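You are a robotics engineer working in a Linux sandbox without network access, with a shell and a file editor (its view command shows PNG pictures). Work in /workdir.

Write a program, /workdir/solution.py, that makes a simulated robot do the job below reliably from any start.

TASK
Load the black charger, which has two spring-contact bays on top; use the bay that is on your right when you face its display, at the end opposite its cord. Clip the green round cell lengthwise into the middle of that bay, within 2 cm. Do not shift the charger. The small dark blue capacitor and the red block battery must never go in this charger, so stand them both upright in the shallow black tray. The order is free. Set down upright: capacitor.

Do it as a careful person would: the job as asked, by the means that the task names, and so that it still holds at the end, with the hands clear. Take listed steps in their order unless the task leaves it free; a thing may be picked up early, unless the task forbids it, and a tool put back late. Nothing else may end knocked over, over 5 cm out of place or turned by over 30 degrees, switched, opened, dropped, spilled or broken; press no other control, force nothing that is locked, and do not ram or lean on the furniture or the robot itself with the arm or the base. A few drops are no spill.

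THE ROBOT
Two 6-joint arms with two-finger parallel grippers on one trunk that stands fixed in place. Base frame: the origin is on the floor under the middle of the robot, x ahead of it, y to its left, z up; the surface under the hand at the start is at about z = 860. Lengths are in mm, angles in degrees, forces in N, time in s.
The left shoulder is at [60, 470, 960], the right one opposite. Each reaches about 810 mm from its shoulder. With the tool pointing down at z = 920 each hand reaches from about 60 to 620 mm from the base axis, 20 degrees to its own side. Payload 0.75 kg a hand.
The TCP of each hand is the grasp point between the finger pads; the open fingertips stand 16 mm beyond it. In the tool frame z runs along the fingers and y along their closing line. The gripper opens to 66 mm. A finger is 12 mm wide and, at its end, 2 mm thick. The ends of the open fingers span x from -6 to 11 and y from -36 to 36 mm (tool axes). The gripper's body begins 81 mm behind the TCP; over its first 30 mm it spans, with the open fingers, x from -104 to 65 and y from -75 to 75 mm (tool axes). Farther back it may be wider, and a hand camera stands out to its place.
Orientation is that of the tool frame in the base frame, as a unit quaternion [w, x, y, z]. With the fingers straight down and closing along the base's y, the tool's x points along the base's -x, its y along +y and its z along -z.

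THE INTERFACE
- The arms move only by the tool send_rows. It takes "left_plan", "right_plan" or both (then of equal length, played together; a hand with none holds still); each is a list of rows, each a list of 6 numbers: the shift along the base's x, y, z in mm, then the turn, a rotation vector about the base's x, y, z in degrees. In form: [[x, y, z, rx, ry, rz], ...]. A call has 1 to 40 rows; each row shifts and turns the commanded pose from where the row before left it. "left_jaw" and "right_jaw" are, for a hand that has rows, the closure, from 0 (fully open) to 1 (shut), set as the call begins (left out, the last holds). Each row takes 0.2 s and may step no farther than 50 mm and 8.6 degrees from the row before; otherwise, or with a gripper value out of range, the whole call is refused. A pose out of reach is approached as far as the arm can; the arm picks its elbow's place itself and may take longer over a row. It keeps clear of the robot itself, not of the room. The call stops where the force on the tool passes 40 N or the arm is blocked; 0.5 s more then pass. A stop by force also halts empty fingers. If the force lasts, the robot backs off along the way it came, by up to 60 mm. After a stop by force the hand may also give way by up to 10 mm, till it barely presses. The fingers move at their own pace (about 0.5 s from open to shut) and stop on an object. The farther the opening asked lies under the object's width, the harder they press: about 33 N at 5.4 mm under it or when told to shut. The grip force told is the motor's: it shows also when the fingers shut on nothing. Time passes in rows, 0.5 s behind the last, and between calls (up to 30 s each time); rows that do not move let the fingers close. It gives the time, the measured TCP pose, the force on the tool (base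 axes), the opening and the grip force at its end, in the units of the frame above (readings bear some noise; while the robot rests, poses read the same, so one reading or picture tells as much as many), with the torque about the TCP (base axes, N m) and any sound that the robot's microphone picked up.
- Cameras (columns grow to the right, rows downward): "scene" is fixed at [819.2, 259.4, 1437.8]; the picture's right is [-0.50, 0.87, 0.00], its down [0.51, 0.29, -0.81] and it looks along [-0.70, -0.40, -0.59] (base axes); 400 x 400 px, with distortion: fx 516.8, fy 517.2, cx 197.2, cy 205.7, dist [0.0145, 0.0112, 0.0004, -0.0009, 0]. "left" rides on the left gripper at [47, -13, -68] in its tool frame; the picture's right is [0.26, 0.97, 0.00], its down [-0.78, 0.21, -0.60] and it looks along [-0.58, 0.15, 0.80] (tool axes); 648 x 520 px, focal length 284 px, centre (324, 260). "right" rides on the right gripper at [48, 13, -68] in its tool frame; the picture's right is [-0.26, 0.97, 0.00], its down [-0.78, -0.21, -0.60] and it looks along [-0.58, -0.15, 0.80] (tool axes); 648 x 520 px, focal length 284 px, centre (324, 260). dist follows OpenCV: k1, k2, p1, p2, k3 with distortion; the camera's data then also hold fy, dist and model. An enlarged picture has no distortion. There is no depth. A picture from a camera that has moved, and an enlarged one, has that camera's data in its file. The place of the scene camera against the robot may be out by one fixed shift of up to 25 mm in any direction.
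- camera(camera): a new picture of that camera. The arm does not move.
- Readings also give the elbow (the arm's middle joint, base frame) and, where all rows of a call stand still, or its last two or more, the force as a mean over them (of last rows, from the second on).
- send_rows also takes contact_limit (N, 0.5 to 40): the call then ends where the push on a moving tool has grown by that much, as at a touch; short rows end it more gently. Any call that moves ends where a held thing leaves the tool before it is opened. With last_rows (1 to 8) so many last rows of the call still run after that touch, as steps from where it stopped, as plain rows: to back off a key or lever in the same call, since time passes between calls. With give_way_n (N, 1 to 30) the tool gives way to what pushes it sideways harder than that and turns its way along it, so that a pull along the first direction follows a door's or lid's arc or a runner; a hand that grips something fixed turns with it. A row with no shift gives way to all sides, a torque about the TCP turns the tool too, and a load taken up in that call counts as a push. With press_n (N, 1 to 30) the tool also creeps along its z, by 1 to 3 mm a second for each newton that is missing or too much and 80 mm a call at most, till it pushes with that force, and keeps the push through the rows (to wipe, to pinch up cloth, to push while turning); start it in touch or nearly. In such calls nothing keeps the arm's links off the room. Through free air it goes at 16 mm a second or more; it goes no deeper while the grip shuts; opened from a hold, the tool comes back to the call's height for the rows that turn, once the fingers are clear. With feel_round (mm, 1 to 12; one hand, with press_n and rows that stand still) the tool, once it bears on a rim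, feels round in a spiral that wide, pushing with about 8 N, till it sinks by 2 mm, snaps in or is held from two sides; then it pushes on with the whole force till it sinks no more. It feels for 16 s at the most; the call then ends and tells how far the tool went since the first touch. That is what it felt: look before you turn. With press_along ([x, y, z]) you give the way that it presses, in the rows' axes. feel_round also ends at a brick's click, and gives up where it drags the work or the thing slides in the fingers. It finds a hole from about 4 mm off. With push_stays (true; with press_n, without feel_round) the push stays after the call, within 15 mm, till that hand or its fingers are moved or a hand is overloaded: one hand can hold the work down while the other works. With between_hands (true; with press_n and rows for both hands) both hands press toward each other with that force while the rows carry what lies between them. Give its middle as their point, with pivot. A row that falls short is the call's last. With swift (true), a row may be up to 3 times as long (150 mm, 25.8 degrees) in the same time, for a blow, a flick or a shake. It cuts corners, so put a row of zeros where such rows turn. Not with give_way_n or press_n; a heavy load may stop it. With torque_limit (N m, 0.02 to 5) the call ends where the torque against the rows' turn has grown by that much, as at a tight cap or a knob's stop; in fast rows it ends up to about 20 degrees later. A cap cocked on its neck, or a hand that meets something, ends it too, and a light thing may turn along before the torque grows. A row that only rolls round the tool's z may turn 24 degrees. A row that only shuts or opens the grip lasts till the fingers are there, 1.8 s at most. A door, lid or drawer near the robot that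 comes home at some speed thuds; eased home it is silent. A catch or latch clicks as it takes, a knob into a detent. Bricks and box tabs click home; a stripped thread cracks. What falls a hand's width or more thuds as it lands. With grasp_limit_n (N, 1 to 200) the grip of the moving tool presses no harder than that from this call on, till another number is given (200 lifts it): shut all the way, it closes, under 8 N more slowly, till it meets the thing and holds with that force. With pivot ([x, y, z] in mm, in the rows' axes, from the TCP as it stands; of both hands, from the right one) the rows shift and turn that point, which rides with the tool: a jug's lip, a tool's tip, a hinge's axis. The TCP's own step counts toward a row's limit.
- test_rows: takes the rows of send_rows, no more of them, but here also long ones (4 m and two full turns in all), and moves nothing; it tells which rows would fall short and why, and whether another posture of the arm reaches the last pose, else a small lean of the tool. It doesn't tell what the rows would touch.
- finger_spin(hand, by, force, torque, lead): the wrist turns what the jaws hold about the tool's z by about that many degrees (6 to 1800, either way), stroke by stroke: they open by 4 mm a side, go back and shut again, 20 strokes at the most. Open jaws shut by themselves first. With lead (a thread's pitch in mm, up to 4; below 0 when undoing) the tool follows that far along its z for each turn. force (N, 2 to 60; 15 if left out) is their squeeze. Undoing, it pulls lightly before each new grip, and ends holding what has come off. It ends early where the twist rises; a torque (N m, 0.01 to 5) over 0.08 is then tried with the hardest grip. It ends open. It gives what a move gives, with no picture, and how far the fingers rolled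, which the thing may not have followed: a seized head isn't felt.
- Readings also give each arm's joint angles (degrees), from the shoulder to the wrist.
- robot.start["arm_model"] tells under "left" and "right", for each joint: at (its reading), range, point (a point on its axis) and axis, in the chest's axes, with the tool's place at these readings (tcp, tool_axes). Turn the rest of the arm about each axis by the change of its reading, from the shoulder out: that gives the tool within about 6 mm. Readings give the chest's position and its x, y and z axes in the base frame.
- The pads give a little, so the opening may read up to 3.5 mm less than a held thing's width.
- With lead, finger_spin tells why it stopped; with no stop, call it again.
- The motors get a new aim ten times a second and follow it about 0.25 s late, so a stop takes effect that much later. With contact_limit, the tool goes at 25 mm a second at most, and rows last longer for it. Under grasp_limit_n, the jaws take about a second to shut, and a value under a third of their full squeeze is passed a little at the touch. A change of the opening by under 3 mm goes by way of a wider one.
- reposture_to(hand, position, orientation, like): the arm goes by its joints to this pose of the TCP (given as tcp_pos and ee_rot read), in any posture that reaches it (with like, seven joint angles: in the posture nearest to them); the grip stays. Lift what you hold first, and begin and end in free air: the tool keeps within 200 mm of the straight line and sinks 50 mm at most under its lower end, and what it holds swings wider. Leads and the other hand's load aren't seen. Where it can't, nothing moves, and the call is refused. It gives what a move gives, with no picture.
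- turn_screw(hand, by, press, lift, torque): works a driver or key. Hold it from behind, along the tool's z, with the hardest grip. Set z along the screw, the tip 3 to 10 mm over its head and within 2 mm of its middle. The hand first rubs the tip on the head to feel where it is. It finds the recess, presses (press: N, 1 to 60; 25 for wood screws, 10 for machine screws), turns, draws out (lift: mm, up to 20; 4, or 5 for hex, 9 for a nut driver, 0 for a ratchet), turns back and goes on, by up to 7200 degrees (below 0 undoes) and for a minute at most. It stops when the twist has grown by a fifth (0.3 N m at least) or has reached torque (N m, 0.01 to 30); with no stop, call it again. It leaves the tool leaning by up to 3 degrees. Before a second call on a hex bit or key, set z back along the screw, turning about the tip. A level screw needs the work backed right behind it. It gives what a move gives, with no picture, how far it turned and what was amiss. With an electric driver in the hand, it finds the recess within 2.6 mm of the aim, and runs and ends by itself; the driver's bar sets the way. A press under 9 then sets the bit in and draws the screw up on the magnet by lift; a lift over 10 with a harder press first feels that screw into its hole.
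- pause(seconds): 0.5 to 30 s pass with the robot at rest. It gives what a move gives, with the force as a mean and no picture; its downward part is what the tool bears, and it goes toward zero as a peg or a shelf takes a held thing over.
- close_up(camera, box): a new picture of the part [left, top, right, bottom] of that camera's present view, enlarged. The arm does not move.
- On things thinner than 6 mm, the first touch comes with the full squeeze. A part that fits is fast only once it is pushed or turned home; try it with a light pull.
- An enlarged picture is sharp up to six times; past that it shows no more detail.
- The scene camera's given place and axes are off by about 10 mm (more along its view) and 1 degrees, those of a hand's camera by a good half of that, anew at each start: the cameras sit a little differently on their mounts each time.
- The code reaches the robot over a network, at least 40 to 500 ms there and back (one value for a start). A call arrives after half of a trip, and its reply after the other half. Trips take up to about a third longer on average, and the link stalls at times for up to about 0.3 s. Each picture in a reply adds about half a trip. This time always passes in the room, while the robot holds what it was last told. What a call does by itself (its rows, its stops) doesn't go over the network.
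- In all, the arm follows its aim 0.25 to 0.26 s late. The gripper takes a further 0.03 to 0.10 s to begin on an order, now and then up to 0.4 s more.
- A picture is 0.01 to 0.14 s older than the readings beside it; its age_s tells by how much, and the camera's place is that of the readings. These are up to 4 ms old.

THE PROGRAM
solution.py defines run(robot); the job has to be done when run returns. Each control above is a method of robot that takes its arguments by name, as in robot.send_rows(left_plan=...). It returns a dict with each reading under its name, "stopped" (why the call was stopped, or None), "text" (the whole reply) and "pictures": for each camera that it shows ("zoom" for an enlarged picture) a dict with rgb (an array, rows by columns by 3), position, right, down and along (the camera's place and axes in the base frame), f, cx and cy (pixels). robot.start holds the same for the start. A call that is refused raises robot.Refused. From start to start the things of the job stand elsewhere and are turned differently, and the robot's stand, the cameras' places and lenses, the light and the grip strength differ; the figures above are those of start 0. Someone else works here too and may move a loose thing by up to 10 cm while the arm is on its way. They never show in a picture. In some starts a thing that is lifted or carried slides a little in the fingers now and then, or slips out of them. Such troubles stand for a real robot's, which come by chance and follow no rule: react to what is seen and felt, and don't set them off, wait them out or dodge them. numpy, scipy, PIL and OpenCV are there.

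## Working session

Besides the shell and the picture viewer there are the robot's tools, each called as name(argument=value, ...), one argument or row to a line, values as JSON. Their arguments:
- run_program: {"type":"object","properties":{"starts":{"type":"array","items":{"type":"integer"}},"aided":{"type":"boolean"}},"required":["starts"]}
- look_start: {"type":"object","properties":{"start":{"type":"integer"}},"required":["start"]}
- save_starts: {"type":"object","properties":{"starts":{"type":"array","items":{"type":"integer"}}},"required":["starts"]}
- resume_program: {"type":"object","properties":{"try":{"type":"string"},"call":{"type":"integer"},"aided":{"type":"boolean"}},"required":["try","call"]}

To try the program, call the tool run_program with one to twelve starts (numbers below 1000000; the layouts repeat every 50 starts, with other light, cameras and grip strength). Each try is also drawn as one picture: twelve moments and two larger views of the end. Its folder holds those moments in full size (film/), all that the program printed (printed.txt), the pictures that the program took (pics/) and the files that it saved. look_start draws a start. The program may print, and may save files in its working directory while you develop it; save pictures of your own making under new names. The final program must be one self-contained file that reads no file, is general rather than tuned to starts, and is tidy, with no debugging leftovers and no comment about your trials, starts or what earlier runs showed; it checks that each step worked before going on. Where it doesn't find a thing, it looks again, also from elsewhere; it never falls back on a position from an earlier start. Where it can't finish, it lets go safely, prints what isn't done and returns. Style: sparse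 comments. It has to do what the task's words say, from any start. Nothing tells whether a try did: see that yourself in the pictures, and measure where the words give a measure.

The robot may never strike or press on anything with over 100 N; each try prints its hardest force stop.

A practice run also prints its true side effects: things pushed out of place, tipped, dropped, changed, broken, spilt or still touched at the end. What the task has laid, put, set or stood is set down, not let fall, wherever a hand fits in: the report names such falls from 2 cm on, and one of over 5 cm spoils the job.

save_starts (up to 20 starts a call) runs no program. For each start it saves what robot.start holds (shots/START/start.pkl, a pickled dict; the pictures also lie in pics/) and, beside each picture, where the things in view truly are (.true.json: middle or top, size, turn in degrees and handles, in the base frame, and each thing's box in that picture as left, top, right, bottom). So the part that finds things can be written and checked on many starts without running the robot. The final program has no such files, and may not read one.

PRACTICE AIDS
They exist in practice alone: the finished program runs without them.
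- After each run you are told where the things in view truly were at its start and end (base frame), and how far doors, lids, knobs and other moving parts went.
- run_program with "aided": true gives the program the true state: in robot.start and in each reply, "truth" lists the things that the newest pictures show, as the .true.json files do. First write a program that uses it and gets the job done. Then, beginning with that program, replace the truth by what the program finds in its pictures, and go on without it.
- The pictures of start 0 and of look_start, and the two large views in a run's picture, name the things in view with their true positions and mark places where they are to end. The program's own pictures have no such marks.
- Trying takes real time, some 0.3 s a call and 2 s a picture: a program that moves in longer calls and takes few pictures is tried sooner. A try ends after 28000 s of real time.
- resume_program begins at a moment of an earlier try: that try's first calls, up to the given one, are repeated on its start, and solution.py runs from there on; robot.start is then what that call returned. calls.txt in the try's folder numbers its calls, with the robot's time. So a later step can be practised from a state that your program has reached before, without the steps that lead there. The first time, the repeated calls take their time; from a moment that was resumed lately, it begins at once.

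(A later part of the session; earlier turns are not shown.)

```bash
cd /workdir; ls; wc -l src/*.py dev/*.py; cat src/10_geom.py src/20_view.py
```

```text
dev
pics
runs
shots
solution.py
src
start0
    95 src/10_geom.py
   153 src/20_view.py
   186 src/30_arm.py
   142 src/40_fixtures.py
   136 src/50_things.py
   254 src/60_room.py
   154 src/70_plan.py
    17 dev/a1.py
    22 dev/a10.py
    10 dev/a11.py
    39 dev/a12.py
    20 dev/a2.py
    21 dev/a3.py
    85 dev/a4.py
    37 dev/a5.py
    39 dev/a6.py
    26 dev/a7.py
    15 dev/a8.py
    34 dev/a9.py
    39 dev/b1.py
    14 dev/b2.py
    30 dev/b3.py
    16 dev/b4.py
    24 dev/b5.py
    23 dev/b6.py
    32 dev/base.py
    51 dev/charger.py
    12 dev/e2.py
    32 dev/e3.py
    25 dev/e4.py
    22 dev/e5.py
    11 dev/e6.py
    20 dev/env.py
    33 dev/kin.py
    14 dev/logs.py
    10 dev/mont.py
    40 dev/rec.py
    12 dev/summ.py
    13 dev/summ2.py
     9 dev/tile.py
  1967 total
"""Clips the green cell into the charger's right bay and stands the capacitor and the block battery in the tray."""
import itertools

import cv2
import numpy as np
from scipy.spatial.transform import Rotation

X, Y, Z = np.eye(3)
TABLE = 860.0
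HANDS = ("left", "right")


class Trouble(Exception):
    pass


# ---------------------------------------------------------------- geometry

def unit(v):
    v = np.asarray(v, float)
    return v / np.maximum(np.linalg.norm(v, axis=-1, keepdims=True), 1e-12)


def turn(degrees):
    """Rotation matrix of a rotation vector in degrees."""
    v = np.radians(np.asarray(degrees, float))
    x, y, z = unit(v)
    angle, k = np.linalg.norm(v), np.array([[0, -z, y], [z, 0, -x], [-y, x, 0]])
    return np.eye(3) + np.sin(angle) * k + (1 - np.cos(angle)) * k @ k


def turn_of(matrix):
    return Rotation.from_matrix(matrix).as_rotvec(degrees=True)


def angle_between(a, b):
    return np.degrees(np.arccos(np.clip(unit(a) @ unit(b), -1, 1)))


def turn_between(a, b):
    return turn(unit(np.cross(a, b)) * angle_between(a, b))


def heading(v):
    return np.degrees(np.arctan2(v[1], v[0]))


class Pose:
    def __init__(self, p=(0, 0, 0), R=np.eye(3)):
        self.p, self.R = np.array(p, float), np.array(R, float)

    def __matmul__(self, other):
        return Pose(self.R @ other.p + self.p, self.R @ other.R)

    def __call__(self, points):
        return np.asarray(points, float) @ self.R.T + self.p

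    def inverse(self):
        return Pose(-self.R.T @ self.p, self.R.T)

    def moved(self, shift=(0, 0, 0), degrees=(0, 0, 0)):
        return Pose(self.p + shift, turn(degrees) @ self.R)

    def step_to(self, other):
        return np.r_[other.p - self.p, turn_of(other.R @ self.R.T)]


class Box:
    def __init__(self, pose, low, high):
        self.pose, self.low, self.high = pose, np.array(low, float), np.array(high, float)
        self.top = pose(box_corners(low, high))[:, 2].max()

    def distance(self, points):
        local = (points - self.pose.p) @ self.pose.R
        return np.linalg.norm(np.maximum(np.maximum(local - self.high, self.low - local), 0), axis=-1)


def level_grid(low, high, z, step):
    x, y = np.meshgrid(np.arange(low[0], high[0], step), np.arange(low[1], high[1], step))
    return np.dstack([x, y, np.full_like(x, z, dtype=float)])


def box_corners(low, high):
    return np.array(list(itertools.product(*zip(low, high))), float)


def ring(radius, z, count=24):
    a = np.linspace(0, 2 * np.pi, count, endpoint=False)
    return np.c_[radius * np.cos(a), radius * np.sin(a), np.full(count, z)]


def rounded_rectangle(half_x, half_y, radius, z):
    arc = ring(radius, z, 16) @ turn(Z * 11.25).T
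    return arc + np.sign(arc) * [half_x - radius, half_y - radius, 0]


# ---------------------------------------------------------------- pictures

TABLE_TINT = np.exp([0.16, 0.0, -0.30])
MIXES = {"grey": (-2.0, 0, 1.5), "green": (-2.0, 2.0, 0), "red": (2.0, -2.0, 0),
         "blue": (-2.2, 0, 2.2), "light": (0.33, 0.33, 0.33), "dark": (-0.5, -0.5, 0.25)}


def table_colour(rgb):
    """Median colour of the tan bench top in a picture."""
    log = np.log(rgb[::3, ::3].astype(np.float32) + 6)
    a, b = log[..., 0] - log[..., 1], log[..., 1] - log[..., 2]
    tan = (a > 0.02) & (a < 0.35) & (b > 0.14) & (b < 0.55) & (log[..., 1] > 4.2)
    return np.exp(np.median(log[tan], axis=0)) if tan.mean() > 0.03 else None


def camera_pose(picture):
    axes = np.transpose([picture[name] for name in ("right", "down", "along")])
    return Pose(picture["position"], Rotation.from_matrix(axes).as_matrix())


class View:
    """A picture, white-balanced on the bench top, with its camera's pose."""

    def __init__(self, picture, pose, table):
        self.pose, self.f = pose, picture["f"]
        self.centre = np.array([picture["cx"], picture["cy"]], float)
        rgb = picture["rgb"]
        if "dist" in picture:
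            lens = np.array([[self.f, 0, self.centre[0]], [0, self.f, self.centre[1]], [0, 0, 1]])
            rgb = cv2.undistort(rgb, lens, np.array(picture["dist"], float))
        seen = table_colour(rgb)
        level = table[1] if seen is None else seen[1]
        gain = TABLE_TINT * table[1] / table / level
        self.rgb = (cv2.GaussianBlur(rgb.astype(np.float32), (0, 0), 0.8) + 6) * gain.astype(np.float32)
        self.size = np.array(rgb.shape[1::-1])
        self.hidden = np.zeros(rgb.shape[:2], np.uint8)

    def project(self, points):
        v = (np.asarray(points, float) - self.pose.p) @ self.pose.R
        return v[..., :2] / np.maximum(v[..., 2:], 1.0) * self.f + self.centre

    def ray(self, pixels):
        v = (np.asarray(pixels, float) - self.centre) / self.f
        return np.concatenate([v, np.ones_like(v[..., :1])], axis=-1) @ self.pose.R.T

    def on_level(self, pixels, z):
        ray = self.ray(pixels)
        return self.pose.p + ray * (z - self.pose.p[2]) / np.minimum(ray[..., 2:], -1e-3)

    def scale(self, point):
        """Pixels per mm at a point."""
        return self.f / max((point - self.pose.p) @ self.pose.R[:, 2], 1.0)

    def channel(self, name):
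        return self.rgb @ np.float32(MIXES[name])

    def mask(self, name):
        red, green, blue = np.moveaxis(np.log(self.rgb), -1, 0)
        a, b = red - green, green - blue
        return {"green": lambda: (a < -0.2) & (b > 0.08) & (b < 0.75),
                "red": lambda: (a > 0.45) & (b < 0.5),
                "blue": lambda: (b < -0.14) & (a > -0.22) & (a < 0.15) & (green < -0.35),
                "grey": lambda: ((a + b < 0.24) | (green < -0.95)) & (a < 0.3) & (a > -0.15) & (b > -0.2),
                "bench": lambda: (a > -0.02) & (a < 0.4) & (a + b > 0.24) & (green > -0.9)}[name]()

    def sample(self, image, pixels, outside=np.nan):
        xy = np.float32(pixels - 0.5)
        return cv2.remap(np.float32(image), xy[..., 0], xy[..., 1], cv2.INTER_LINEAR, borderValue=outside)

    def sees(self, points):
        pixels = self.project(np.atleast_2d(points))
        return self.sample(self.hidden, pixels[None], 1)[0] == 0

    def fill(self, image, points, margin=0.0):
        hull = cv2.convexHull(np.int32(np.clip(self.project(points), -4000, 4000)))
        cv2.fillConvexPoly(image, hull, 1)
        if margin >= 0.5:
            cv2.polylines(image, [hull], True, 1, int(2 * margin))
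        return image

    def hide(self, points, margin=0.0):
        self.fill(self.hidden, points, margin)


def along(a, b, channel, inside, spacing=3.0, trim=1.0):
    """Sample points on a straight edge; the channel is high towards `inside`, or has any step if that is None."""
    a, b = np.array(a, float), np.array(b, float)
    length, way = np.linalg.norm(b - a), unit(b - a)
    count = max(1, round((length - 2 * trim) / spacing))
    return [(a + way * (trim + (length - 2 * trim) * (i + 0.5) / count), way, channel, inside) for i in range(count)]


def outline(points, eye, channel, spacing=3.0):
    """Sample points on the outline of a convex body as seen from `eye`."""
    middle = points.mean(axis=0)
    view = (points - eye) @ turn_between(Z, unit(middle - eye))
    hull = points[cv2.convexHull(np.float32(1000 * view[:, :2] / view[:, 2:]), returnPoints=False)[:, 0]]
    return [sample for a, b in zip(hull, np.roll(hull, 1, axis=0)) for sample in along(a, b, channel, middle, spacing, 0)]


def find_edges(view, pose, samples, reach, least):
    """For each sample, the nearest strong step across its edge: model points, normals, pixels found, number visible."""
    points, ways = (np.array([s[i] for s in samples]) for i in (0, 1))
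    signed = np.array([s[3] is not None for s in samples])
    inside = np.array([s[0] if s[3] is None else s[3] for s in samples])
    channels = np.array([s[2] for s in samples])
    pixels = view.project(pose(points))
    normals = unit(view.project(pose(points + 0.1 * ways)) - pixels) @ [[0, -1], [1, 0]]
    normals[np.sum(normals * (view.project(pose(points + 0.02 * (inside - points))) - pixels), axis=1) > 0] *= -1
    offsets = np.arange(-reach - 2, reach + 2.01, 0.5)
    lines = pixels[:, None] + offsets[None, :, None] * normals[:, None]
    profile = np.zeros(lines.shape[:2], np.float32)
    for name in set(channels):
        profile[channels == name] = view.sample(view.channel(name), lines[channels == name])
    profile[view.sample(view.hidden, lines, 1) > 0] = np.nan
    steps, offsets = profile[:, :-6] - profile[:, 6:], offsets[3:-3]
    visible = np.isfinite(steps[:, len(offsets) // 2])
    steps = np.nan_to_num(np.where(signed[:, None], steps, np.abs(steps)))
    score = np.sqrt(np.maximum(steps, 0)) * (1 - 0.4 * (offsets / offsets[-1]) ** 2)
    best = score.argmax(axis=1)
    peak = steps[np.arange(len(best)), best]
    weight = np.maximum(steps - 0.6 * peak[:, None], 0) * (np.abs(offsets - offsets[best, None]) <= 2.5)
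    found = pixels + normals * (weight @ offsets / np.maximum(weight.sum(axis=1), 1e-9))[:, None]
    good = visible & (peak > least) & (best > 0) & (best < len(offsets) - 1)
    return points[good], normals[good], found[good], visible.sum()


class Fit:
    def __init__(self, pose, share=0.0, count=0, information=np.zeros((6, 6))):
        self.pose, self.share, self.count, self.information = pose, share, count, information


def fit_edges(view, pose, model, spread, reaches, least=0.1):
    """Moves a model onto the picture's edges; `spread` is the doubt in its pose (mm, degrees), `reaches` in mm."""
    start, prior = pose, np.diag(1 / np.square(spread)) if np.ndim(spread) == 1 else np.linalg.inv(spread)
    for reach in reaches:
        reach = max(reach * view.scale(pose.p), 2.0)
        points, normals, found, visible = find_edges(view, pose, model(pose.inverse()(view.pose.p)), reach, least)
        if len(points) < 8:
            return Fit(start)
        for width in (max(reach / share, 1.0) for share in (1, 1.5, 2, 3, 4)):
            def miss(trial):
                return np.sum((view.project(trial(points)) - found) * normals, axis=1)
            error = miss(pose)
            slopes = np.array([miss(pose.moved(d[:3], d[3:])) - error for d in 0.01 * np.eye(6)]).T / 0.01
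            weight = 1 / (1 + (error / width) ** 2) ** 2 / (3 + width)
            information = slopes.T @ (slopes * weight[:, None])
            step = -np.linalg.solve(information + prior, slopes.T @ (weight * error) + prior @ start.step_to(pose))
            pose = pose.moved(step[:3], step[3:])
    count = int(np.sum(np.abs(error) < max(1.5, 0.35 * view.scale(pose.p))))
    return Fit(pose, count / max(visible, 1), count, information)
```

```bash
cd /workdir; cat src/30_arm.py src/40_fixtures.py
```

```text
# ---------------------------------------------------------------- arms

JOINTS = [0, 1, 3, 4, 5, 6]
DOWN = turn(Y * 180)
TIP_AT = np.array([3.5, 0.0, 17.0])
FULL_OPENING = 66.0
LONGEST_STRETCH = 583.0


def finger(opening, side, height=62.0):
    """Corners of one finger in the tip frame, whose origin lies between the fingertips."""
    return np.array([(x, side * (opening / 2 + y), -h) for h in (0, height)
                     for x in (5 + 0.194 * h, -5 - 0.353 * h) for y in (0.1 * h, 1.6 + 0.457 * h)])


def knuckle(opening, side):
    """The rounded base of a finger."""
    section = np.vstack([ring(19, 0, 12)[:, :2] + [2, -66], [[-40, -55], [-40, -100]]])
    return np.array([(x, side * (opening / 2 + y), z) for x, z in section for y in (11, 66)])


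class Arm:
    """Kinematics and motion of one arm. Poses are true poses of the tip frame; joint angles are as read."""

    def __init__(self, robot, name):
        self.robot, self.name, self.sign = robot, name, 1 if name == "left" else -1
        model = robot.start["arm_model"][name]
        chest = Pose(robot.start["chest position"], np.transpose(robot.start["chest axes"]))
        self.at, self.range = np.array(model["at"])[JOINTS], np.array(model["range"])[JOINTS]
        self.pivots = chest(np.array(model["point"])[JOINTS])
        self.axes = unit(np.array(model["axis"])[JOINTS] @ chest.R.T)
        self.rest = chest @ Pose(model["tcp"], Rotation.from_matrix(np.transpose(model["tool_axes"])).as_matrix())
        self.shoulder, self.waist_sign = self.pivots[1], np.sign(self.axes[0, 2])
        self.roll_sign = np.sign(self.axes[5] @ self.rest.R[:, 2])
        self.errors = np.zeros(12)
        self.play_side = np.zeros(6)
        self.read(robot.start)
        self.mount = self.tip.inverse() @ camera_pose(robot.start["pictures"][name])

    def read(self, reply):
        w, x, y, z = reply[self.name + "_ee_rot"]
        pose = Pose(reply[self.name + "_tcp_pos"], Rotation.from_quat([x, y, z, w]).as_matrix())
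        self.q = self.invert(pose, np.array(reply[self.name + "_joint angles"])[JOINTS])
        self.opening = reply[self.name + "_grip_width"]

    def chain(self, q):
        """TCP pose for joint angles, with each joint's axis and a point on it."""
        link, axes, pivots = Pose(), [], []
        for axis, pivot, angle in zip(self.axes, self.pivots, q - self.at):
            axes.append(link.R @ axis)
            pivots.append(link(pivot))
            rotation = turn(axis * angle)
            link = link @ Pose(pivot - rotation @ pivot, rotation)
        return link @ self.rest, np.array(axes), np.array(pivots)

    def invert(self, goal, q):
        for _ in range(30):
            pose, axes, pivots = self.chain(q)
            miss = pose.step_to(goal) * [1, 1, 1, 3, 3, 3]
            if np.abs(miss).max() < 0.01:
                break
            slopes = np.vstack([np.radians(np.cross(axes, pose.p - pivots)).T, 3 * axes.T])
            step = np.linalg.solve(slopes.T @ slopes + 1e-3 * np.eye(6), slopes.T @ miss)
            q = q + step * min(1, 20 / np.abs(step).max())
        return q

    def tip_at(self, q, errors=None):
        errors = self.errors if errors is None else errors
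        return self.chain(q + errors[:6])[0] @ Pose(TIP_AT + errors[6:9], turn(errors[9:]))

    @property
    def tip(self):
        return self.tip_at(self.q)

    def solve(self, pose, seed=None):
        """Joint angles for a tip pose, or None where the arm can't take it."""
        tcp = pose @ Pose(TIP_AT + self.errors[6:9], turn(self.errors[9:])).inverse()
        if seed is None:
            seed = np.array([self.waist_sign * heading(tcp.p - self.shoulder), 15, 75, 0, 80, 0])
            seed[5] = turn_of(self.chain(seed)[0].R.T @ tcp.R)[2] * self.roll_sign
            q = self.invert(tcp, seed) - self.errors[:6]
            q[5] = (q[5] + 180) % 360 - 180
        else:
            q = self.invert(tcp, seed + self.errors[:6]) - self.errors[:6]
        exact = np.abs(self.tip_at(q).step_to(pose)).max() < 0.5
        return q if exact and np.all(q > self.range[:, 0] + 4) and np.all(q < self.range[:, 1] - 4) else None

    def stretch(self, positions, pointing):
        """Distance from the shoulder to the wrist."""
        return np.linalg.norm(positions - pointing * (200 + TIP_AT[2]) - self.shoulder, axis=-1)

    def above(self, pose, height):
        """A pose raised by a height, and drawn in where it would otherwise stretch the arm too far."""
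        limit = max(self.stretch(pose.p, pose.R[:, 2]), LONGEST_STRETCH - 10)
        pose = pose.moved(Z * height)
        excess = max(self.stretch(pose.p, pose.R[:, 2]) - limit, 0)
        return pose.moved(1.08 * excess * unit((self.shoulder - pose.p) * [1, 1, 0]))

    def aim(self, q, side):
        """The command that holds the joints at q, against their sag and on the given side of their friction."""
        pose, axes, pivots = self.chain(q)
        wrist, hand = (-np.cross(axes, lever)[:, 2] for lever in ((pivots[4] - pivots) / 100, pose.R[:, 2]))
        sag = wrist * [0, 0.25, 0.16, 0, 0, 0] + hand * [0, 0.35, 0, 0.75, 0.72, 0]
        play = np.array([0.14, 0.52 + 0.14 * wrist[1], 0.42, 0.12, 0.28, 0.12])
        return self.chain(q - sag + side * play)[0]

    def line(self, q, goal, speed):
        """Joint angles along a straight line to a tip pose, one set for each row; the wrist rolls the way its range allows."""
        start = self.tip_at(q)
        end = self.solve(goal, q if np.linalg.norm(start.step_to(goal)[3:]) < 30 else None)
        if end is None:
            raise Trouble(f"the {self.name} hand can't reach {goal.p.round()}")
        roll = turn_of((turn_between(start.R[:, 2], goal.R[:, 2]) @ start.R).T @ goal.R)[2]
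        by_joints = (end[5] - q[5]) * self.roll_sign - (end[0] - q[0]) * self.waist_sign
        roll += 360 * round((by_joints - roll) / 360)
        lean = turn_of(goal.R @ turn(-Z * roll) @ start.R.T)
        rows = max(np.linalg.norm(goal.p - start.p) / (0.2 * speed), (abs(roll) + np.linalg.norm(lean)) / 7)
        shares = np.linspace(0, 1, int(np.ceil(rows)) + 1)[1:]
        if rows > 1:
            shares = np.r_[shares[0] / 3, shares[:-1], 1 - shares[0] / 3, 1]
        path = [q]
        for t in shares:
            pose = Pose(start.p + t * (goal.p - start.p), turn(t * lean) @ start.R @ turn(Z * t * roll))
            step = self.solve(pose, path[-1])
            if step is None:
                return [q + t * (end - q) for t in shares]
            path.append(step)
        return path[1:]

    def send(self, rows, **options):
        reply = self.robot.send_rows(**{self.name + "_plan": [[float(v) for v in row] for row in rows]}, **options)
        self.read(reply)
        return reply

    def play(self, path, **options):
        """Sends a path of joint angles as rows."""
        q, side = self.q, self.play_side
        command, rows = self.aim(q, side), []
        for point in path:
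            side = np.where(np.abs(point - q) > 0.04, np.sign(point - q), side)
            target, q = self.aim(point, side), point
            step = command.step_to(target)
            parts = int(max(np.linalg.norm(step[:3]) / 49, np.linalg.norm(step[3:]) / 8.5)) + 1
            rows += [step / parts] * parts
            command = target
        self.play_side = side
        for first in range(0, len(rows), 40):
            stopped = self.send(rows[first:first + 40], **options)["stopped"]
            if stopped:
                self.play_side = np.zeros(6)
                raise Trouble(f"the {self.name} hand was stopped: {stopped}")

    def move(self, *goals, speed=150.0, **options):
        path = [self.q]
        for goal in goals:
            path += self.line(path[-1], goal, speed)
        self.play(path[1:], **options)

    def nudge(self, goal):
        """One small correction, by those joints that spoil it least with their friction."""
        _, axes, pivots = self.chain(self.q)
        slopes = np.vstack([np.radians(np.cross(axes, self.tip.p - pivots)).T, axes.T])
        miss, choices = self.tip.step_to(goal), []
        for moving in itertools.product((0, 1), repeat=6):
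            used = slopes * moving
            step = np.linalg.solve(used.T @ used + 0.01 * np.eye(6), used.T @ miss)
            scatter = np.where(step * self.play_side > 0, 0.05, [0.1, 0.2, 0.25, 0.12, 0.15, 0.12])
            choices.append((np.sum((miss - used @ step) ** 2) + np.sum((used * scatter) ** 2), step))
        self.play([self.q + min(choices, key=lambda choice: choice[0])[1]])

    def settle(self, goal, within=1.0, tries=6):
        """Corrects what the soft joints left over; tells whether the tip is there."""
        for _ in range(tries):
            miss = self.tip.step_to(goal)
            if np.linalg.norm(miss * [1, 1, 0.7, 0.5, 0.5, 0.5]) < within:
                return True
            self.nudge(goal)
        return False

    def jaw(self, opening):
        return {self.name + "_jaw": float(np.clip(1 - opening / FULL_OPENING, 0, 1))}

    def grip(self, opening, rows=1, **options):
        self.send([np.zeros(6)] * rows, **self.jaw(opening), **options)


# ---------------------------------------------------------------- charger and tray

class Fixture:
    """Something that stays level on the bench. Its frame lies in the middle of its top; `place` is x, y and heading."""

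    def __init__(self):
        self.place, self.known = np.zeros(3), False
        self.body = box_corners((*-self.half, -self.height), (*self.half, 0))

    def pose_at(self, place):
        return Pose((place[0], place[1], TABLE + self.height), turn(Z * place[2]))

    @property
    def pose(self):
        return self.pose_at(self.place)

    @property
    def box(self):
        return Box(self.pose, self.body[0], self.body[-1])

    def covers(self, point, margin=0.0):
        return self.known and np.all(np.abs(self.pose.inverse()(point)[:2]) < self.half + margin)

    def outline(self, eye):
        """Top or bottom edge of each side. A side seen at a glancing angle mirrors the bench, so its top edge shows."""
        samples = []
        for normal, way in ((X, Y), (-X, Y), (Y, X), (-Y, X)):
            facing = unit(eye - normal * self.top) @ normal
            for corner, used in ((self.top, facing < 0.4), (self.foot, facing > 0.22)):
                middle = (normal + Z) * corner
                if used:
                    samples += along(middle - way * corner, middle + way * corner, "grey", self.top * Z - 8 * Z, 4.0, self.radius)
        return samples

    def search(self, view, count=3):
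        """Places where a grey patch of this size lies on the bench, the likeliest first."""
        grid = level_grid((140, -620), (720, 620), TABLE + self.height / 2, 4)
        evidence = (np.float32(view.mask("grey")) - view.mask("bench")) * (view.hidden == 0)
        evidence = view.sample(evidence, view.project(grid), 0)
        patch = level_grid((-128, -128), (129, 129), 0, 4)
        scores = []
        for yaw in range(0, 180, 10):
            outside = (np.abs(patch @ turn(Z * yaw))[..., :2] - self.half).max(axis=-1)
            core, rim = outside < -2, (outside > 10) & (outside < 32)
            scores.append(cv2.filter2D(evidence, -1, np.float32(core / core.sum() - rim / rim.sum())))
        best, yaws, poses = np.max(scores, axis=0), 10 * np.argmax(scores, axis=0), []
        while len(poses) < count and best.max() > 0.7:
            index = np.unravel_index(best.argmax(), best.shape)
            poses.append(self.pose_at((*grid[index][:2], yaws[index])))
            best[np.linalg.norm(grid - grid[index], axis=-1) < 70] = 0
        return poses

    def fit(self, view, guess, slack):
        """`slack` is the doubt that the arm's errors leave in a pose seen there."""
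        spread = np.minimum([14, 14, 14, 4, 4, 6], 1.5 * slack + [14, 14, 1, 0.4, 0.4, 6])
        rough = fit_edges(view, guess, self.rough_edges, spread, [14, 8, 5, 3])
        return fit_edges(view, rough.pose, self.edges, 2 * spread, [2.5, 1.5, 1, 0.6])


class Tray(Fixture):
    name, half, height, floor = "tray", np.array([75.0, 55.0]), 22.0, TABLE + 3.0
    top, foot, radius = np.array([74.5, 54.5, -0.5]), np.array([74.0, 54.0, -20.0]), 10.0
    least_share, least_count, blur = 0.6, 45, np.array([1.2] * 3 + [0.8] * 3)

    def edges(self, eye):
        return self.outline(eye)

    rough_edges = edges

    def walls(self):
        ends = [Box(self.pose, (x - 2, -55, -22), (x + 2, 55, 0)) for x in (-73, 73)]
        return ends + [Box(self.pose, (-75, y - 2, -22), (75, y + 2, 0)) for y in (-53, 53)]

    def guesses(self, view, guess):
        flipped = self.known and guess.R[:, 0] @ self.pose.R[:, 0] < 0
        return [guess @ Pose(R=turn(Z * 180 * flipped))]


class Charger(Fixture):
    """The display faces its -y; the cord and the two plus marks are at its +y, so the right bay lies at +x."""

    name, half, height, floor = "charger", np.array([42.0, 48.0]), 42.5, TABLE + 42.5
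    top, foot, radius = np.array([41.8, 47.7, -0.3]), np.array([41.4, 47.6, -38.0]), 4.0
    marks = np.array([[-17.5, 34.36, 0], [17.5, 34.36, 0]])
    least_share, least_count, blur = 0.65, 55, np.array([0.4] * 3 + [0.2] * 3)

    @property
    def seated(self):
        """Pose of a cell clipped into the right bay, plus to plus."""
        return self.pose @ Pose((17.5, 0, 0.5), turn(-X * 90))

    def mark_edges(self):
        samples = []
        for mark, quarter in itertools.product(self.marks, range(4)):
            stroke, side = turn(Z * 90 * quarter)[:, :2].T
            for flank in (mark - 0.79 * side, mark + 0.79 * side):
                samples += along(flank + 1.1 * stroke, flank + 2.7 * stroke, "light", mark + 2 * stroke, 0.8, 0)
            samples.append((mark + 3.09 * stroke, side, "light", mark))
        return samples

    def rough_edges(self, eye):
        return self.outline(eye) + self.mark_edges()[::2]

    def edges(self, eye):
        samples = self.outline(eye) + self.mark_edges()
        for x, outward in ((-26.24, -1), (-8.7, 1), (8.7, -1), (26.24, 1)):
            if (eye[0] - x) * outward < -0.12 * eye[2]:
                samples += along((x, -23, -0.2), (x, 23, -0.2), "light", np.array([x + 9 * outward, 0, 0]), 4.0)
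        return samples

    def guesses(self, view, guess):
        """Poses in which two white marks of the right size and spacing lie on a grey box."""
        size = int(1.6 * view.scale(guess.p)) * 2 + 3
        light = view.channel("light")
        ground = cv2.morphologyEx(light, cv2.MORPH_OPEN, np.ones((size, size), np.uint8))
        white = (light - ground > 0.3) & (light > 1.45 * ground) & (light > 0.7) & (np.abs(view.channel("red")) < 0.7)
        _, _, stats, centres = cv2.connectedComponentsWithStats(np.uint8(white & (view.hidden == 0)))
        grey = np.where(view.hidden, np.nan, view.mask("grey"))

        def greyness(points):
            return np.nanmean(np.r_[0, view.sample(grey, view.project(points)[None])[0]])

        marks, hits = [], []
        for (_, _, width, height, area), centre in zip(stats[1:], centres[1:] + 0.5):
            point = view.on_level(centre, guess.p[2])
            scale = view.scale(point)
            if 3 < max(width, height) / scale < 11 and 3 < area / scale ** 2 < 40 and greyness(point + ring(6, 0)) > 0.75:
                marks.append(point)
        top = level_grid((-36, -42), (37, 43), 0, 12).reshape(-1, 3)
        for a, b in itertools.permutations(marks[:40], 2):
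            if 30 < np.linalg.norm(b - a) < 40:
                middle = (a + b) / 2
                pose = Pose(middle, turn(Z * heading(b - a))) @ Pose(-self.marks.mean(axis=0))
                if greyness(pose(top)) > 0.8:
                    body, grown = (view.fill(np.zeros_like(view.hidden), pose(self.body), m * view.scale(middle)) for m in (0, 8))
                    hits.append((np.nanmean(grey[body > 0]) - np.nanmean(np.r_[1, grey[grown > body]]), pose))
        poses = [pose for _, pose in sorted(hits, key=lambda hit: -hit[0])]
        if not self.known:
            return poses[:4]
        return [pose for pose in poses if pose.R[:, 1] @ self.pose.R[:, 1] > 0.5][:3] + [Pose(guess.p, self.pose.R)]
```

```bash
cd /workdir; cat src/50_things.py src/60_room.py
```

```text
# ---------------------------------------------------------------- the three loose things

LYING = turn(Y * 90)


class Thing:
    """Its z runs from its foot to its silver end. `paint` is its coloured body, `silver` are points on its bare metal."""

    def __init__(self):
        self.pose, self.done = None, False

    @property
    def upright(self):
        return self.pose.R[2, 2] > 0.95

    def bottom(self, pose):
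        return pose(self.paint)[:, 2].min()

    @property
    def body(self):
        return box_corners(self.low, self.high)

    def edges(self, eye):
        return outline(self.paint, eye, self.channel, 1.5)

    def blobs(self, view):
        """Pixels of each patch of its colour that has about its size, the best match first."""
        mask = np.uint8(view.mask(self.colour) & (view.hidden == 0))
        gap = int(1.5 * view.scale(view.on_level(view.size / 2, TABLE))) * 2 + 1
        count, labels, stats, centres = cv2.connectedComponentsWithStats(cv2.dilate(mask, np.ones((gap, gap), np.uint8)))
        found = []
        for label in np.argsort(-stats[1:, 4])[:60] + 1:
            pixels = np.float32(np.argwhere((labels == label) & (mask > 0))[:, ::-1] + 0.5)
            point = view.on_level(centres[label], TABLE + 10)
            share = cv2.contourArea(cv2.convexHull(pixels)) / view.scale(point) ** 2 / self.area
            if len(pixels) > 8 and 0.12 < share < 4 and 130 < point[0] < 600 and abs(point[1]) < 600:
                found.append((abs(np.log(share)), pixels))
        return [pixels for _, pixels in sorted(found, key=lambda blob: blob[0])]

    def shine(self, view, pose):
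        """Share of its bare metal that shows as such, less the share that shows in its colour; 0 where none is in sight."""
        points, normals = pose(self.silver[:, :3]), self.silver[:, 3:] @ pose.R.T
        points = points[(np.sum(unit(view.pose.p - points) * normals, axis=1) > 0.2) & view.sees(points)]
        if len(points) < 2:
            return 0.0
        red, green, blue = np.log(np.maximum(view.sample(view.rgb, view.project(points)[None], 1)[0], 0.01)).T
        return 2 * np.mean((np.abs(red - green) < 0.16) & (np.abs(green - blue - 0.04) < 0.14)) - 0.7

    def match(self, view, pixels, floors, slack):
        """The resting pose that best explains a patch of its colour, or None."""
        shown = cv2.fillConvexPoly(np.zeros_like(view.hidden), cv2.convexHull(np.int32(pixels)), 1)
        clear = view.hidden[::3, ::3] == 0
        shown = (shown[::3, ::3] > 0) & clear
        middle = 3 * np.argwhere(shown).mean(axis=0)[::-1]

        def drawn(pose):
            return (view.fill(np.zeros_like(view.hidden), pose(self.paint))[::3, ::3] > 0) & clear

        def overlap(pose):
            body = drawn(pose)
            return np.sum(body & shown) / np.sum(body | shown)

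        guesses = []
        for floor, (rest, yaws) in itertools.product(floors, self.rests):
            for yaw in yaws:
                rotation = turn(Z * yaw) @ rest
                level = floor - self.bottom(Pose(R=rotation))
                pose = Pose(view.on_level(middle, level), rotation)
                body = drawn(pose)
                if body.any():
                    pose = pose.moved(pose.p - view.on_level(3 * np.argwhere(body).mean(axis=0)[::-1], level))
                    guesses.append((overlap(pose) + 0.1 * self.shine(view, pose), pose))
        results = []
        for _, guess in sorted(guesses, key=lambda guess: -guess[0])[:4]:
            fit = fit_edges(view, guess, self.edges, slack * [0, 0, 1, 1, 1, 0] + [5, 5, 1, 0.3, 0.3, 15], [4, 2.5, 1.5, 1])
            if fit.share > 0.45 and fit.count > 12 and overlap(fit.pose) > 0.5:
                results.append((overlap(fit.pose) + 0.3 * fit.share + 0.2 * self.shine(view, fit.pose), fit.pose))
        return max(results, key=lambda result: result[0], default=(0, None))[1]


class Grasp:
    """The tip's pose in a thing's frame: swung from end-on by `swing`, and `depth` past the point `level` on its axis."""

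    def __init__(self, swing, level, depth, width, spare, spin=0):
        rotation = turn(Z * spin) @ turn(Y * swing) @ DOWN
        self.pose, self.width, self.spare = Pose(Z * level + rotation[:, 2] * depth, rotation), width, spare


def side_on(swings, reach):
    """Swing, level and depth of grasps on a lying thing, with the lowest corner of the tips `reach` below its axis."""
    return [(side * swing, 0, (reach - 5 * abs(np.cos(np.radians(swing)))) / np.sin(np.radians(swing)))
            for swing in swings for side in (1, -1)]


def around(radius, heights):
    """Points on a cylinder with their normals."""
    return np.vstack([np.c_[ring(radius, z, 16), ring(1, 0, 16)] for z in heights])


def on_top(points):
    return np.c_[points, np.tile(Z, (len(points), 1))]


class Cell(Thing):
    name, colour, channel, area = "cell", "green", "green", 550
    paint = np.vstack([ring(6.6, -25.1), ring(7, -24.6), ring(7, 14.5)])
    low, high = np.array([-7, -7, -25]), np.array([7, 7, 25])
    silver = around(7, (17, 21))
    rests = [(LYING, range(0, 360, 15))]
    turns = [turn(Z * spin) for spin in range(0, 360, 5)]
    grasps = [Grasp(*hold, 14, spare) for hold in side_on(range(60, 121, 10), 3.2) for spare in (16, 8)]


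class Capacitor(Thing):
    name, colour, channel, area = "capacitor", "blue", "grey", 330
    paint = np.vstack([ring(7.5, -12.2), ring(7.5, 12.2)])
    low, high = np.array([-7.5, -7.5, -12.2]), np.array([7.5, 7.5, 18.8])
    silver = on_top(ring(4, 12.2, 12))
    rests = [(np.eye(3), [0]), (LYING, range(0, 360, 15))]
    turns = [turn(Z * spin) for spin in range(0, 360, 10)]
    holds = [(swing, 2, 5) for swing in range(-30, 31, 15)] + [(swing, 3, 2) for swing in (-50, -45, -40, 40, 45, 50)]
    grasps = [Grasp(*hold, 15, spare) for hold in holds + side_on((70, 90, 110), 4.5) for spare in (20, 9)]


class Battery(Thing):
    name, colour, channel, area = "battery", "red", "red", 1000
    paint = np.vstack([rounded_rectangle(12.85, 8.7, 2.9, z) for z in (-22, 22)])
    low, high = np.array([-13, -9, -22]), np.array([13, 9, 26])
    silver = np.vstack([part + [x, 0, 0, 0, 0, 0] for x in (-6.4, 6.4) for part in (around(2.5, [24.2]), on_top(ring(1.5, 25.5, 6)))])
    rests = [(np.eye(3), range(0, 180, 15)), (LYING, range(0, 360, 15)), (LYING @ turn(Z * 90), range(0, 360, 15))]
    turns = [np.eye(3), turn(Z * 180)]
    holds = [(swing, 6, 6) for swing in range(-30, 31, 15)] + [(swing, 4, 3) for swing in (-50, -45, -40, 40, 45, 50)]
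    grasps = [Grasp(*hold, width, spare, spin) for hold in holds + side_on((70, 90, 110), 6)
              for width, spin in ((17.5, 0), (26, 90)) for spare in (20, 9)]


# ---------------------------------------------------------------- looking and calibrating

CRUISE = TABLE + 100


def finger_edges(opening):
    samples = []
    for side in (1, -1):
        near, ridge, far, _, _, ridge_top, far_top, _ = finger(opening, side, 32)
        inside = (ridge_top + far_top) / 2
        samples += along(near, far, "dark", inside, 1.0, 1.5)
        samples += along(ridge, ridge_top, "dark", inside, 2) + along(far, far_top, "dark", inside, 2)
    return samples


class Clutter:
    """How high anything may stand at each place: what no picture has shown to be air over the bare bench."""

    corner, step, levels = np.array([140, -580]), 4, np.array([3, 9, 16, 24, 32, 40, 48])

    def __init__(self):
        self.points = np.stack([level_grid(self.corner, (640, 580), TABLE + z, self.step) for z in self.levels])
        self.empty = np.zeros(self.points.shape[:3], bool)

    def carve(self, view):
        bare = cv2.morphologyEx(np.uint8(view.mask("bench")), cv2.MORPH_CLOSE, np.ones((3, 3), np.uint8)) * (view.hidden == 0)
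        bare = cv2.erode(bare, cv2.getStructuringElement(cv2.MORPH_ELLIPSE, (13, 13)))
        self.empty |= view.sample(bare, view.project(np.vstack(self.points)), 0).reshape(self.empty.shape) > 0.5

    def heights(self, boxes):
        """The map, without the places that known boxes account for."""
        heights = (~self.empty * (self.levels[:, None, None] + 4.0)).max(axis=0)
        for box in boxes:
            heights[box.distance(self.points[0] * [1, 1, 0] + Z * (box.top - 1)) < 8] = 0
        return heights

    def read(self, heights, points):
        cells = np.clip(np.int32((points[..., :2] - self.corner) / self.step + 0.5), 0, np.array(heights.shape[::-1]) - 1)
        return heights[cells[..., 1], cells[..., 0]]


class Room:
    """The cameras, and one Kalman filter for the arms' joint errors and the places of charger and tray."""

    def __init__(self, robot):
        self.robot = robot
        self.arms = [Arm(robot, name) for name in HANDS]
        self.charger, self.tray = Charger(), Tray()
        self.state = np.zeros(30)
        self.doubt = np.diag(np.square([1.3, 1.3, 1.3, 3, 3, 3, 1.5, 1.5, 1.5, 0.5, 0.5, 0.5] * 2 + [200] * 6))
        for arm, first in zip(self.arms, (0, 12)):
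            arm.slot = slice(first, first + 12)
            arm.errors = self.state[arm.slot]
        for fixture, first in ((self.charger, 24), (self.tray, 27)):
            fixture.slot = slice(first, first + 3)
            fixture.place = self.state[fixture.slot]
        self.table = {name: table_colour(picture["rgb"]) for name, picture in robot.start["pictures"].items()}
        self.things = [Battery(), Capacitor(), Cell()]
        self.clutter, self.uncarved, self.busy = Clutter(), [], None

    def look(self, arm=None, box=None):
        """A picture from a hand's camera, or from the scene camera."""
        name = arm.name if arm else "scene"
        if box is None:
            picture = self.robot.camera(camera=name)["pictures"][name]
        else:
            picture = self.robot.close_up(camera=name, box=box)["pictures"]["zoom"]
        if self.table[name] is None:
            self.table[name] = table_colour(picture["rgb"])
        table = 170 * TABLE_TINT if self.table[name] is None else self.table[name]
        view = View(picture, arm.tip @ arm.mount if arm else camera_pose(picture), table)
        view.arm = arm
        if arm:
            view.q = arm.q
            for side, part in itertools.product((1, -1), (finger, knuckle)):
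                view.hide(arm.tip(part(arm.opening, side)), view.f / 110)
            self.uncarved += [view] * (box is None)
        return view

    def zoom(self, view, points, margin):
        """An enlarged picture of the points, from the camera of a view that is still current."""
        pixels = view.project(points)
        low, high = pixels.min(axis=0), pixels.max(axis=0)
        share = np.clip(((high - low + 2 * margin * view.scale(points.mean(axis=0))) / view.size).max(), 1 / 6, 1)
        half = share * view.size / 2
        middle = np.clip((low + high) / 2, half, view.size - half)
        return self.look(view.arm, [int(round(v)) for v in np.r_[middle - half, middle + half]])

    def travel(self, arm, goal, **options):
        """Takes an empty hand to a pose by way of the free air, once the other hand is out of the way."""
        if self.busy not in (None, arm):
            self.park(self.busy)
        self.busy = arm
        tip, goals = arm.tip, []
        if np.linalg.norm((goal.p - tip.p)[:2]) > 15 or np.linalg.norm(tip.step_to(goal)[3:]) > 15:
            goals = [arm.above(pose, CRUISE - pose.p[2]) for pose in (tip, goal) if pose.p[2] < CRUISE - 15]
        arm.move(*[pose for pose in goals if arm.solve(pose) is not None], goal, **options)

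    def park(self, arm):
        self.travel(arm, Pose((250, 380 * arm.sign, CRUISE + 70), DOWN))
        self.busy = None

    def vantage(self, arm, point, yaw, distance=200.0):
        """A tip pose from which the hand's camera sees the point just beyond the fingertips."""
        hinge = unit(np.cross(point - arm.shoulder, Z))
        for lean, change in itertools.product((0, 10, 20, 30, 40, 50), (0, 20)):
            rotation = turn(hinge * lean) @ turn(Z * (yaw + change)) @ DOWN
            pose = Pose(point - rotation @ (arm.mount.p + distance * unit([-0.26, 0.09 * arm.sign, 0.96])), rotation)
            pose.p[2] = max(pose.p[2], CRUISE - 10)
            if arm.stretch(pose.p, rotation[:, 2]) < LONGEST_STRETCH - 15 and arm.solve(pose) is not None:
                return pose
        return None

    def align_camera(self, arm):
        """Finds the camera's true place on the hand from the outline of the fingers."""
        for y, yaw in ((400, 0), (330, -50), (200, 40), (120, -90)):
            self.travel(arm, Pose((240, y * arm.sign, CRUISE), turn(Z * yaw * arm.sign) @ DOWN), **arm.jaw(FULL_OPENING))
            fingers, doubt, shares = Pose(), np.diag(np.square([8, 8, 8, 0.7, 0.7, 0.7])), []
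            for opening, reaches in ((FULL_OPENING, [16, 10, 5, 2, 1]), (24, [3, 2, 1, 0.6])):
                if opening < FULL_OPENING:
                    arm.grip(opening, rows=3)
                view, edges = self.look(arm), finger_edges(arm.opening)
                self.uncarved.pop()
                view.pose, view.hidden[:] = arm.mount, 0
                fit = fit_edges(view, fingers, lambda eye: edges, doubt, reaches)
                fingers, doubt = fit.pose, np.linalg.inv(np.linalg.inv(doubt) + fit.information)
                shares.append(fit.share)
            if min(shares) > 0.75:
                arm.mount = fingers.inverse() @ arm.mount
                return
        raise Trouble(f"the {arm.name} camera doesn't show its fingers clearly")

    def slack(self, arm, point):
        """The doubt (mm, degrees) that an arm's unknown errors leave in the pose of something seen at a point."""
        if arm is None:
            return np.array([20, 20, 15, 1.5, 1.5, 1.5])
        seen = arm.tip.inverse() @ Pose(point)
        slopes = np.array([Pose(point).step_to(arm.tip_at(arm.q, arm.errors + d) @ seen) for d in 0.1 * np.eye(12)]).T / 0.1
        return np.sqrt(np.diag(slopes @ self.doubt[arm.slot, arm.slot] @ slopes.T))

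    def learn(self, fixture, view, fit):
        """Takes a sighting into the filter; tells whether it agreed with a level thing on the bench."""
        arm, seen = view.arm, view.pose.inverse() @ fit.pose
        weight = fit.information @ np.linalg.inv(np.eye(6) + np.diag(fixture.blur ** 2) @ fit.information)

        def miss(state):
            return fixture.pose_at(state[fixture.slot]).step_to(arm.tip_at(view.q, state[arm.slot]) @ arm.mount @ seen)

        for moved in (False, True)[not fixture.known:]:
            start, doubt = self.state.copy(), self.doubt.copy()
            if moved:
                start[fixture.slot] = *fit.pose.p[:2], heading(fit.pose.R[:, 0])
                doubt[fixture.slot], doubt[:, fixture.slot] = 0, 0
                doubt[fixture.slot, fixture.slot] = 200 ** 2 * np.eye(3)
            state, prior = start.copy(), np.linalg.inv(doubt)
            for _ in range(4):
                error = miss(state)
                slopes = np.array([miss(state + d) - error for d in 0.01 * np.eye(30)]).T / 0.01
                information = prior + slopes.T @ weight @ slopes
                state -= np.linalg.solve(information, slopes.T @ weight @ error + prior @ (state - start))
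            self.surprise = miss(state) @ weight @ miss(state) + (state - start) @ prior @ (state - start)
            if self.surprise < 40:
                self.state[:], self.doubt, fixture.known = state, np.linalg.inv(information), True
                return True
        return False

    def sight(self, arm, fixture, expected):
        """Measures a fixture from where the hand is; tells whether it was seen near the expected point."""
        view = self.look(arm)
        spots = [fixture.pose] * fixture.known + [p for p in fixture.search(view) if np.linalg.norm(p.p - expected) < 140]
        for spot in spots[:3]:
            close = self.zoom(view, spot(fixture.body), 22)
            fits = [fixture.fit(close, guess, self.slack(arm, spot.p)) for guess in fixture.guesses(close, spot)]
            for fit in sorted(fits, key=lambda fit: -fit.count):
                if fit.share > fixture.least_share and fit.count > fixture.least_count and self.learn(fixture, close, fit):
                    return True
        return False

    def view_fixture(self, arm, fixture, point, yaw, distance=200.0):
        pose = self.vantage(arm, point, yaw * arm.sign, distance)
        if pose is None:
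            return False
        self.travel(arm, pose, **arm.jaw(FULL_OPENING))
        return self.sight(arm, fixture, point)

    def find_fixture(self, arm, fixture):
        hints = [fixture.pose] * fixture.known + fixture.search(self.look())
        sweep = [fixture.pose_at((x, y * arm.sign, 0)) for y in (0, 150, 300, -150) for x in (440, 300)]
        for hint in hints + sweep:
            if any(self.view_fixture(arm, fixture, hint.p, yaw, 230) for yaw in ((0, -60) if hint in hints else (0,))):
                return
        raise Trouble(f"the {fixture.name} wasn't found")

    def calibrate(self):
        left, right = self.arms
        self.busy = right
        for arm, near, far in ((left, self.charger, self.tray), (right, self.tray, self.charger)):
            self.align_camera(arm)
            self.find_fixture(arm, near)
            for yaw, distance in ((65, 210), (-90, 185)):
                self.view_fixture(arm, near, near.pose.p, yaw, distance)
            hints = [far.pose] if far.known else far.search(self.look(), 1)
            for hint in hints:
                self.view_fixture(arm, far, hint.p, -60, 280)

    def heights(self):
        """The clutter map, brought up to date."""
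        while self.uncarved:
            view = self.uncarved.pop()
            view.pose = view.arm.tip_at(view.q) @ view.arm.mount
            self.clutter.carve(view)
        known = [Box(thing.pose, thing.low, thing.high) for thing in self.things if thing.pose is not None]
        return self.clutter.heights(known + [self.charger.box, self.tray.box])

    def floors(self, view, pixel):
        """Heights of the surfaces that something seen at a pixel may rest on."""
        on_deck = self.charger.covers(view.on_level(pixel, self.charger.floor + 7), 8)
        in_tray = self.tray.covers(view.on_level(pixel, self.tray.floor + 12), 5)
        return [self.tray.floor if in_tray else TABLE] + [self.charger.floor, self.charger.floor - 5] * bool(on_deck)

    def spot(self, arm, thing, view=None):
        """Looks for a thing from where a camera is, and notes its pose if it shows."""
        view = view or self.look(arm)
        patches = [(view.on_level(pixels.mean(axis=0), TABLE + 12), pixels) for pixels in thing.blobs(view)]
        if thing.pose is not None:
            patches.sort(key=lambda patch: np.linalg.norm(patch[0] - thing.pose.p) > 140)
        for point, pixels in patches[:3]:
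            close = self.zoom(view, view.on_level(pixels, TABLE + 12), 20)
            blobs = sorted(thing.blobs(close), key=lambda blob: np.linalg.norm(blob - close.project(point), axis=1).mean())
            for blob in blobs[:1]:
                pose = thing.match(close, blob, self.floors(close, blob.mean(axis=0)), self.slack(arm, point))
                if pose is not None:
                    thing.pose = pose
                    return True
        return False

    def search(self, thing):
        """Looks for a thing: from where the cameras are, from over its last place, then all over the bench."""
        if any(self.spot(arm, thing) for arm in [self.busy] * (self.busy is not None) + [None]):
            return
        points = [np.array([x, y, TABLE]) for y in (60, 220, -100, 380, -260, -420) for x in (290, 450)]
        if thing.pose is not None:
            points = [thing.pose.p] + sorted(points, key=lambda point: np.linalg.norm(point - thing.pose.p))
        for yaw, point in itertools.product((0, -80), points):
            arm = min(self.arms, key=lambda arm: np.linalg.norm(point - arm.shoulder) - 40 * (arm is self.busy))
            pose = self.vantage(arm, point, yaw * arm.sign, 230)
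            if pose is not None:
                self.travel(arm, pose, **arm.jaw(FULL_OPENING))
                if self.spot(arm, thing):
                    return
        thing.pose = None
        raise Trouble(f"the {thing.name} wasn't found")
```

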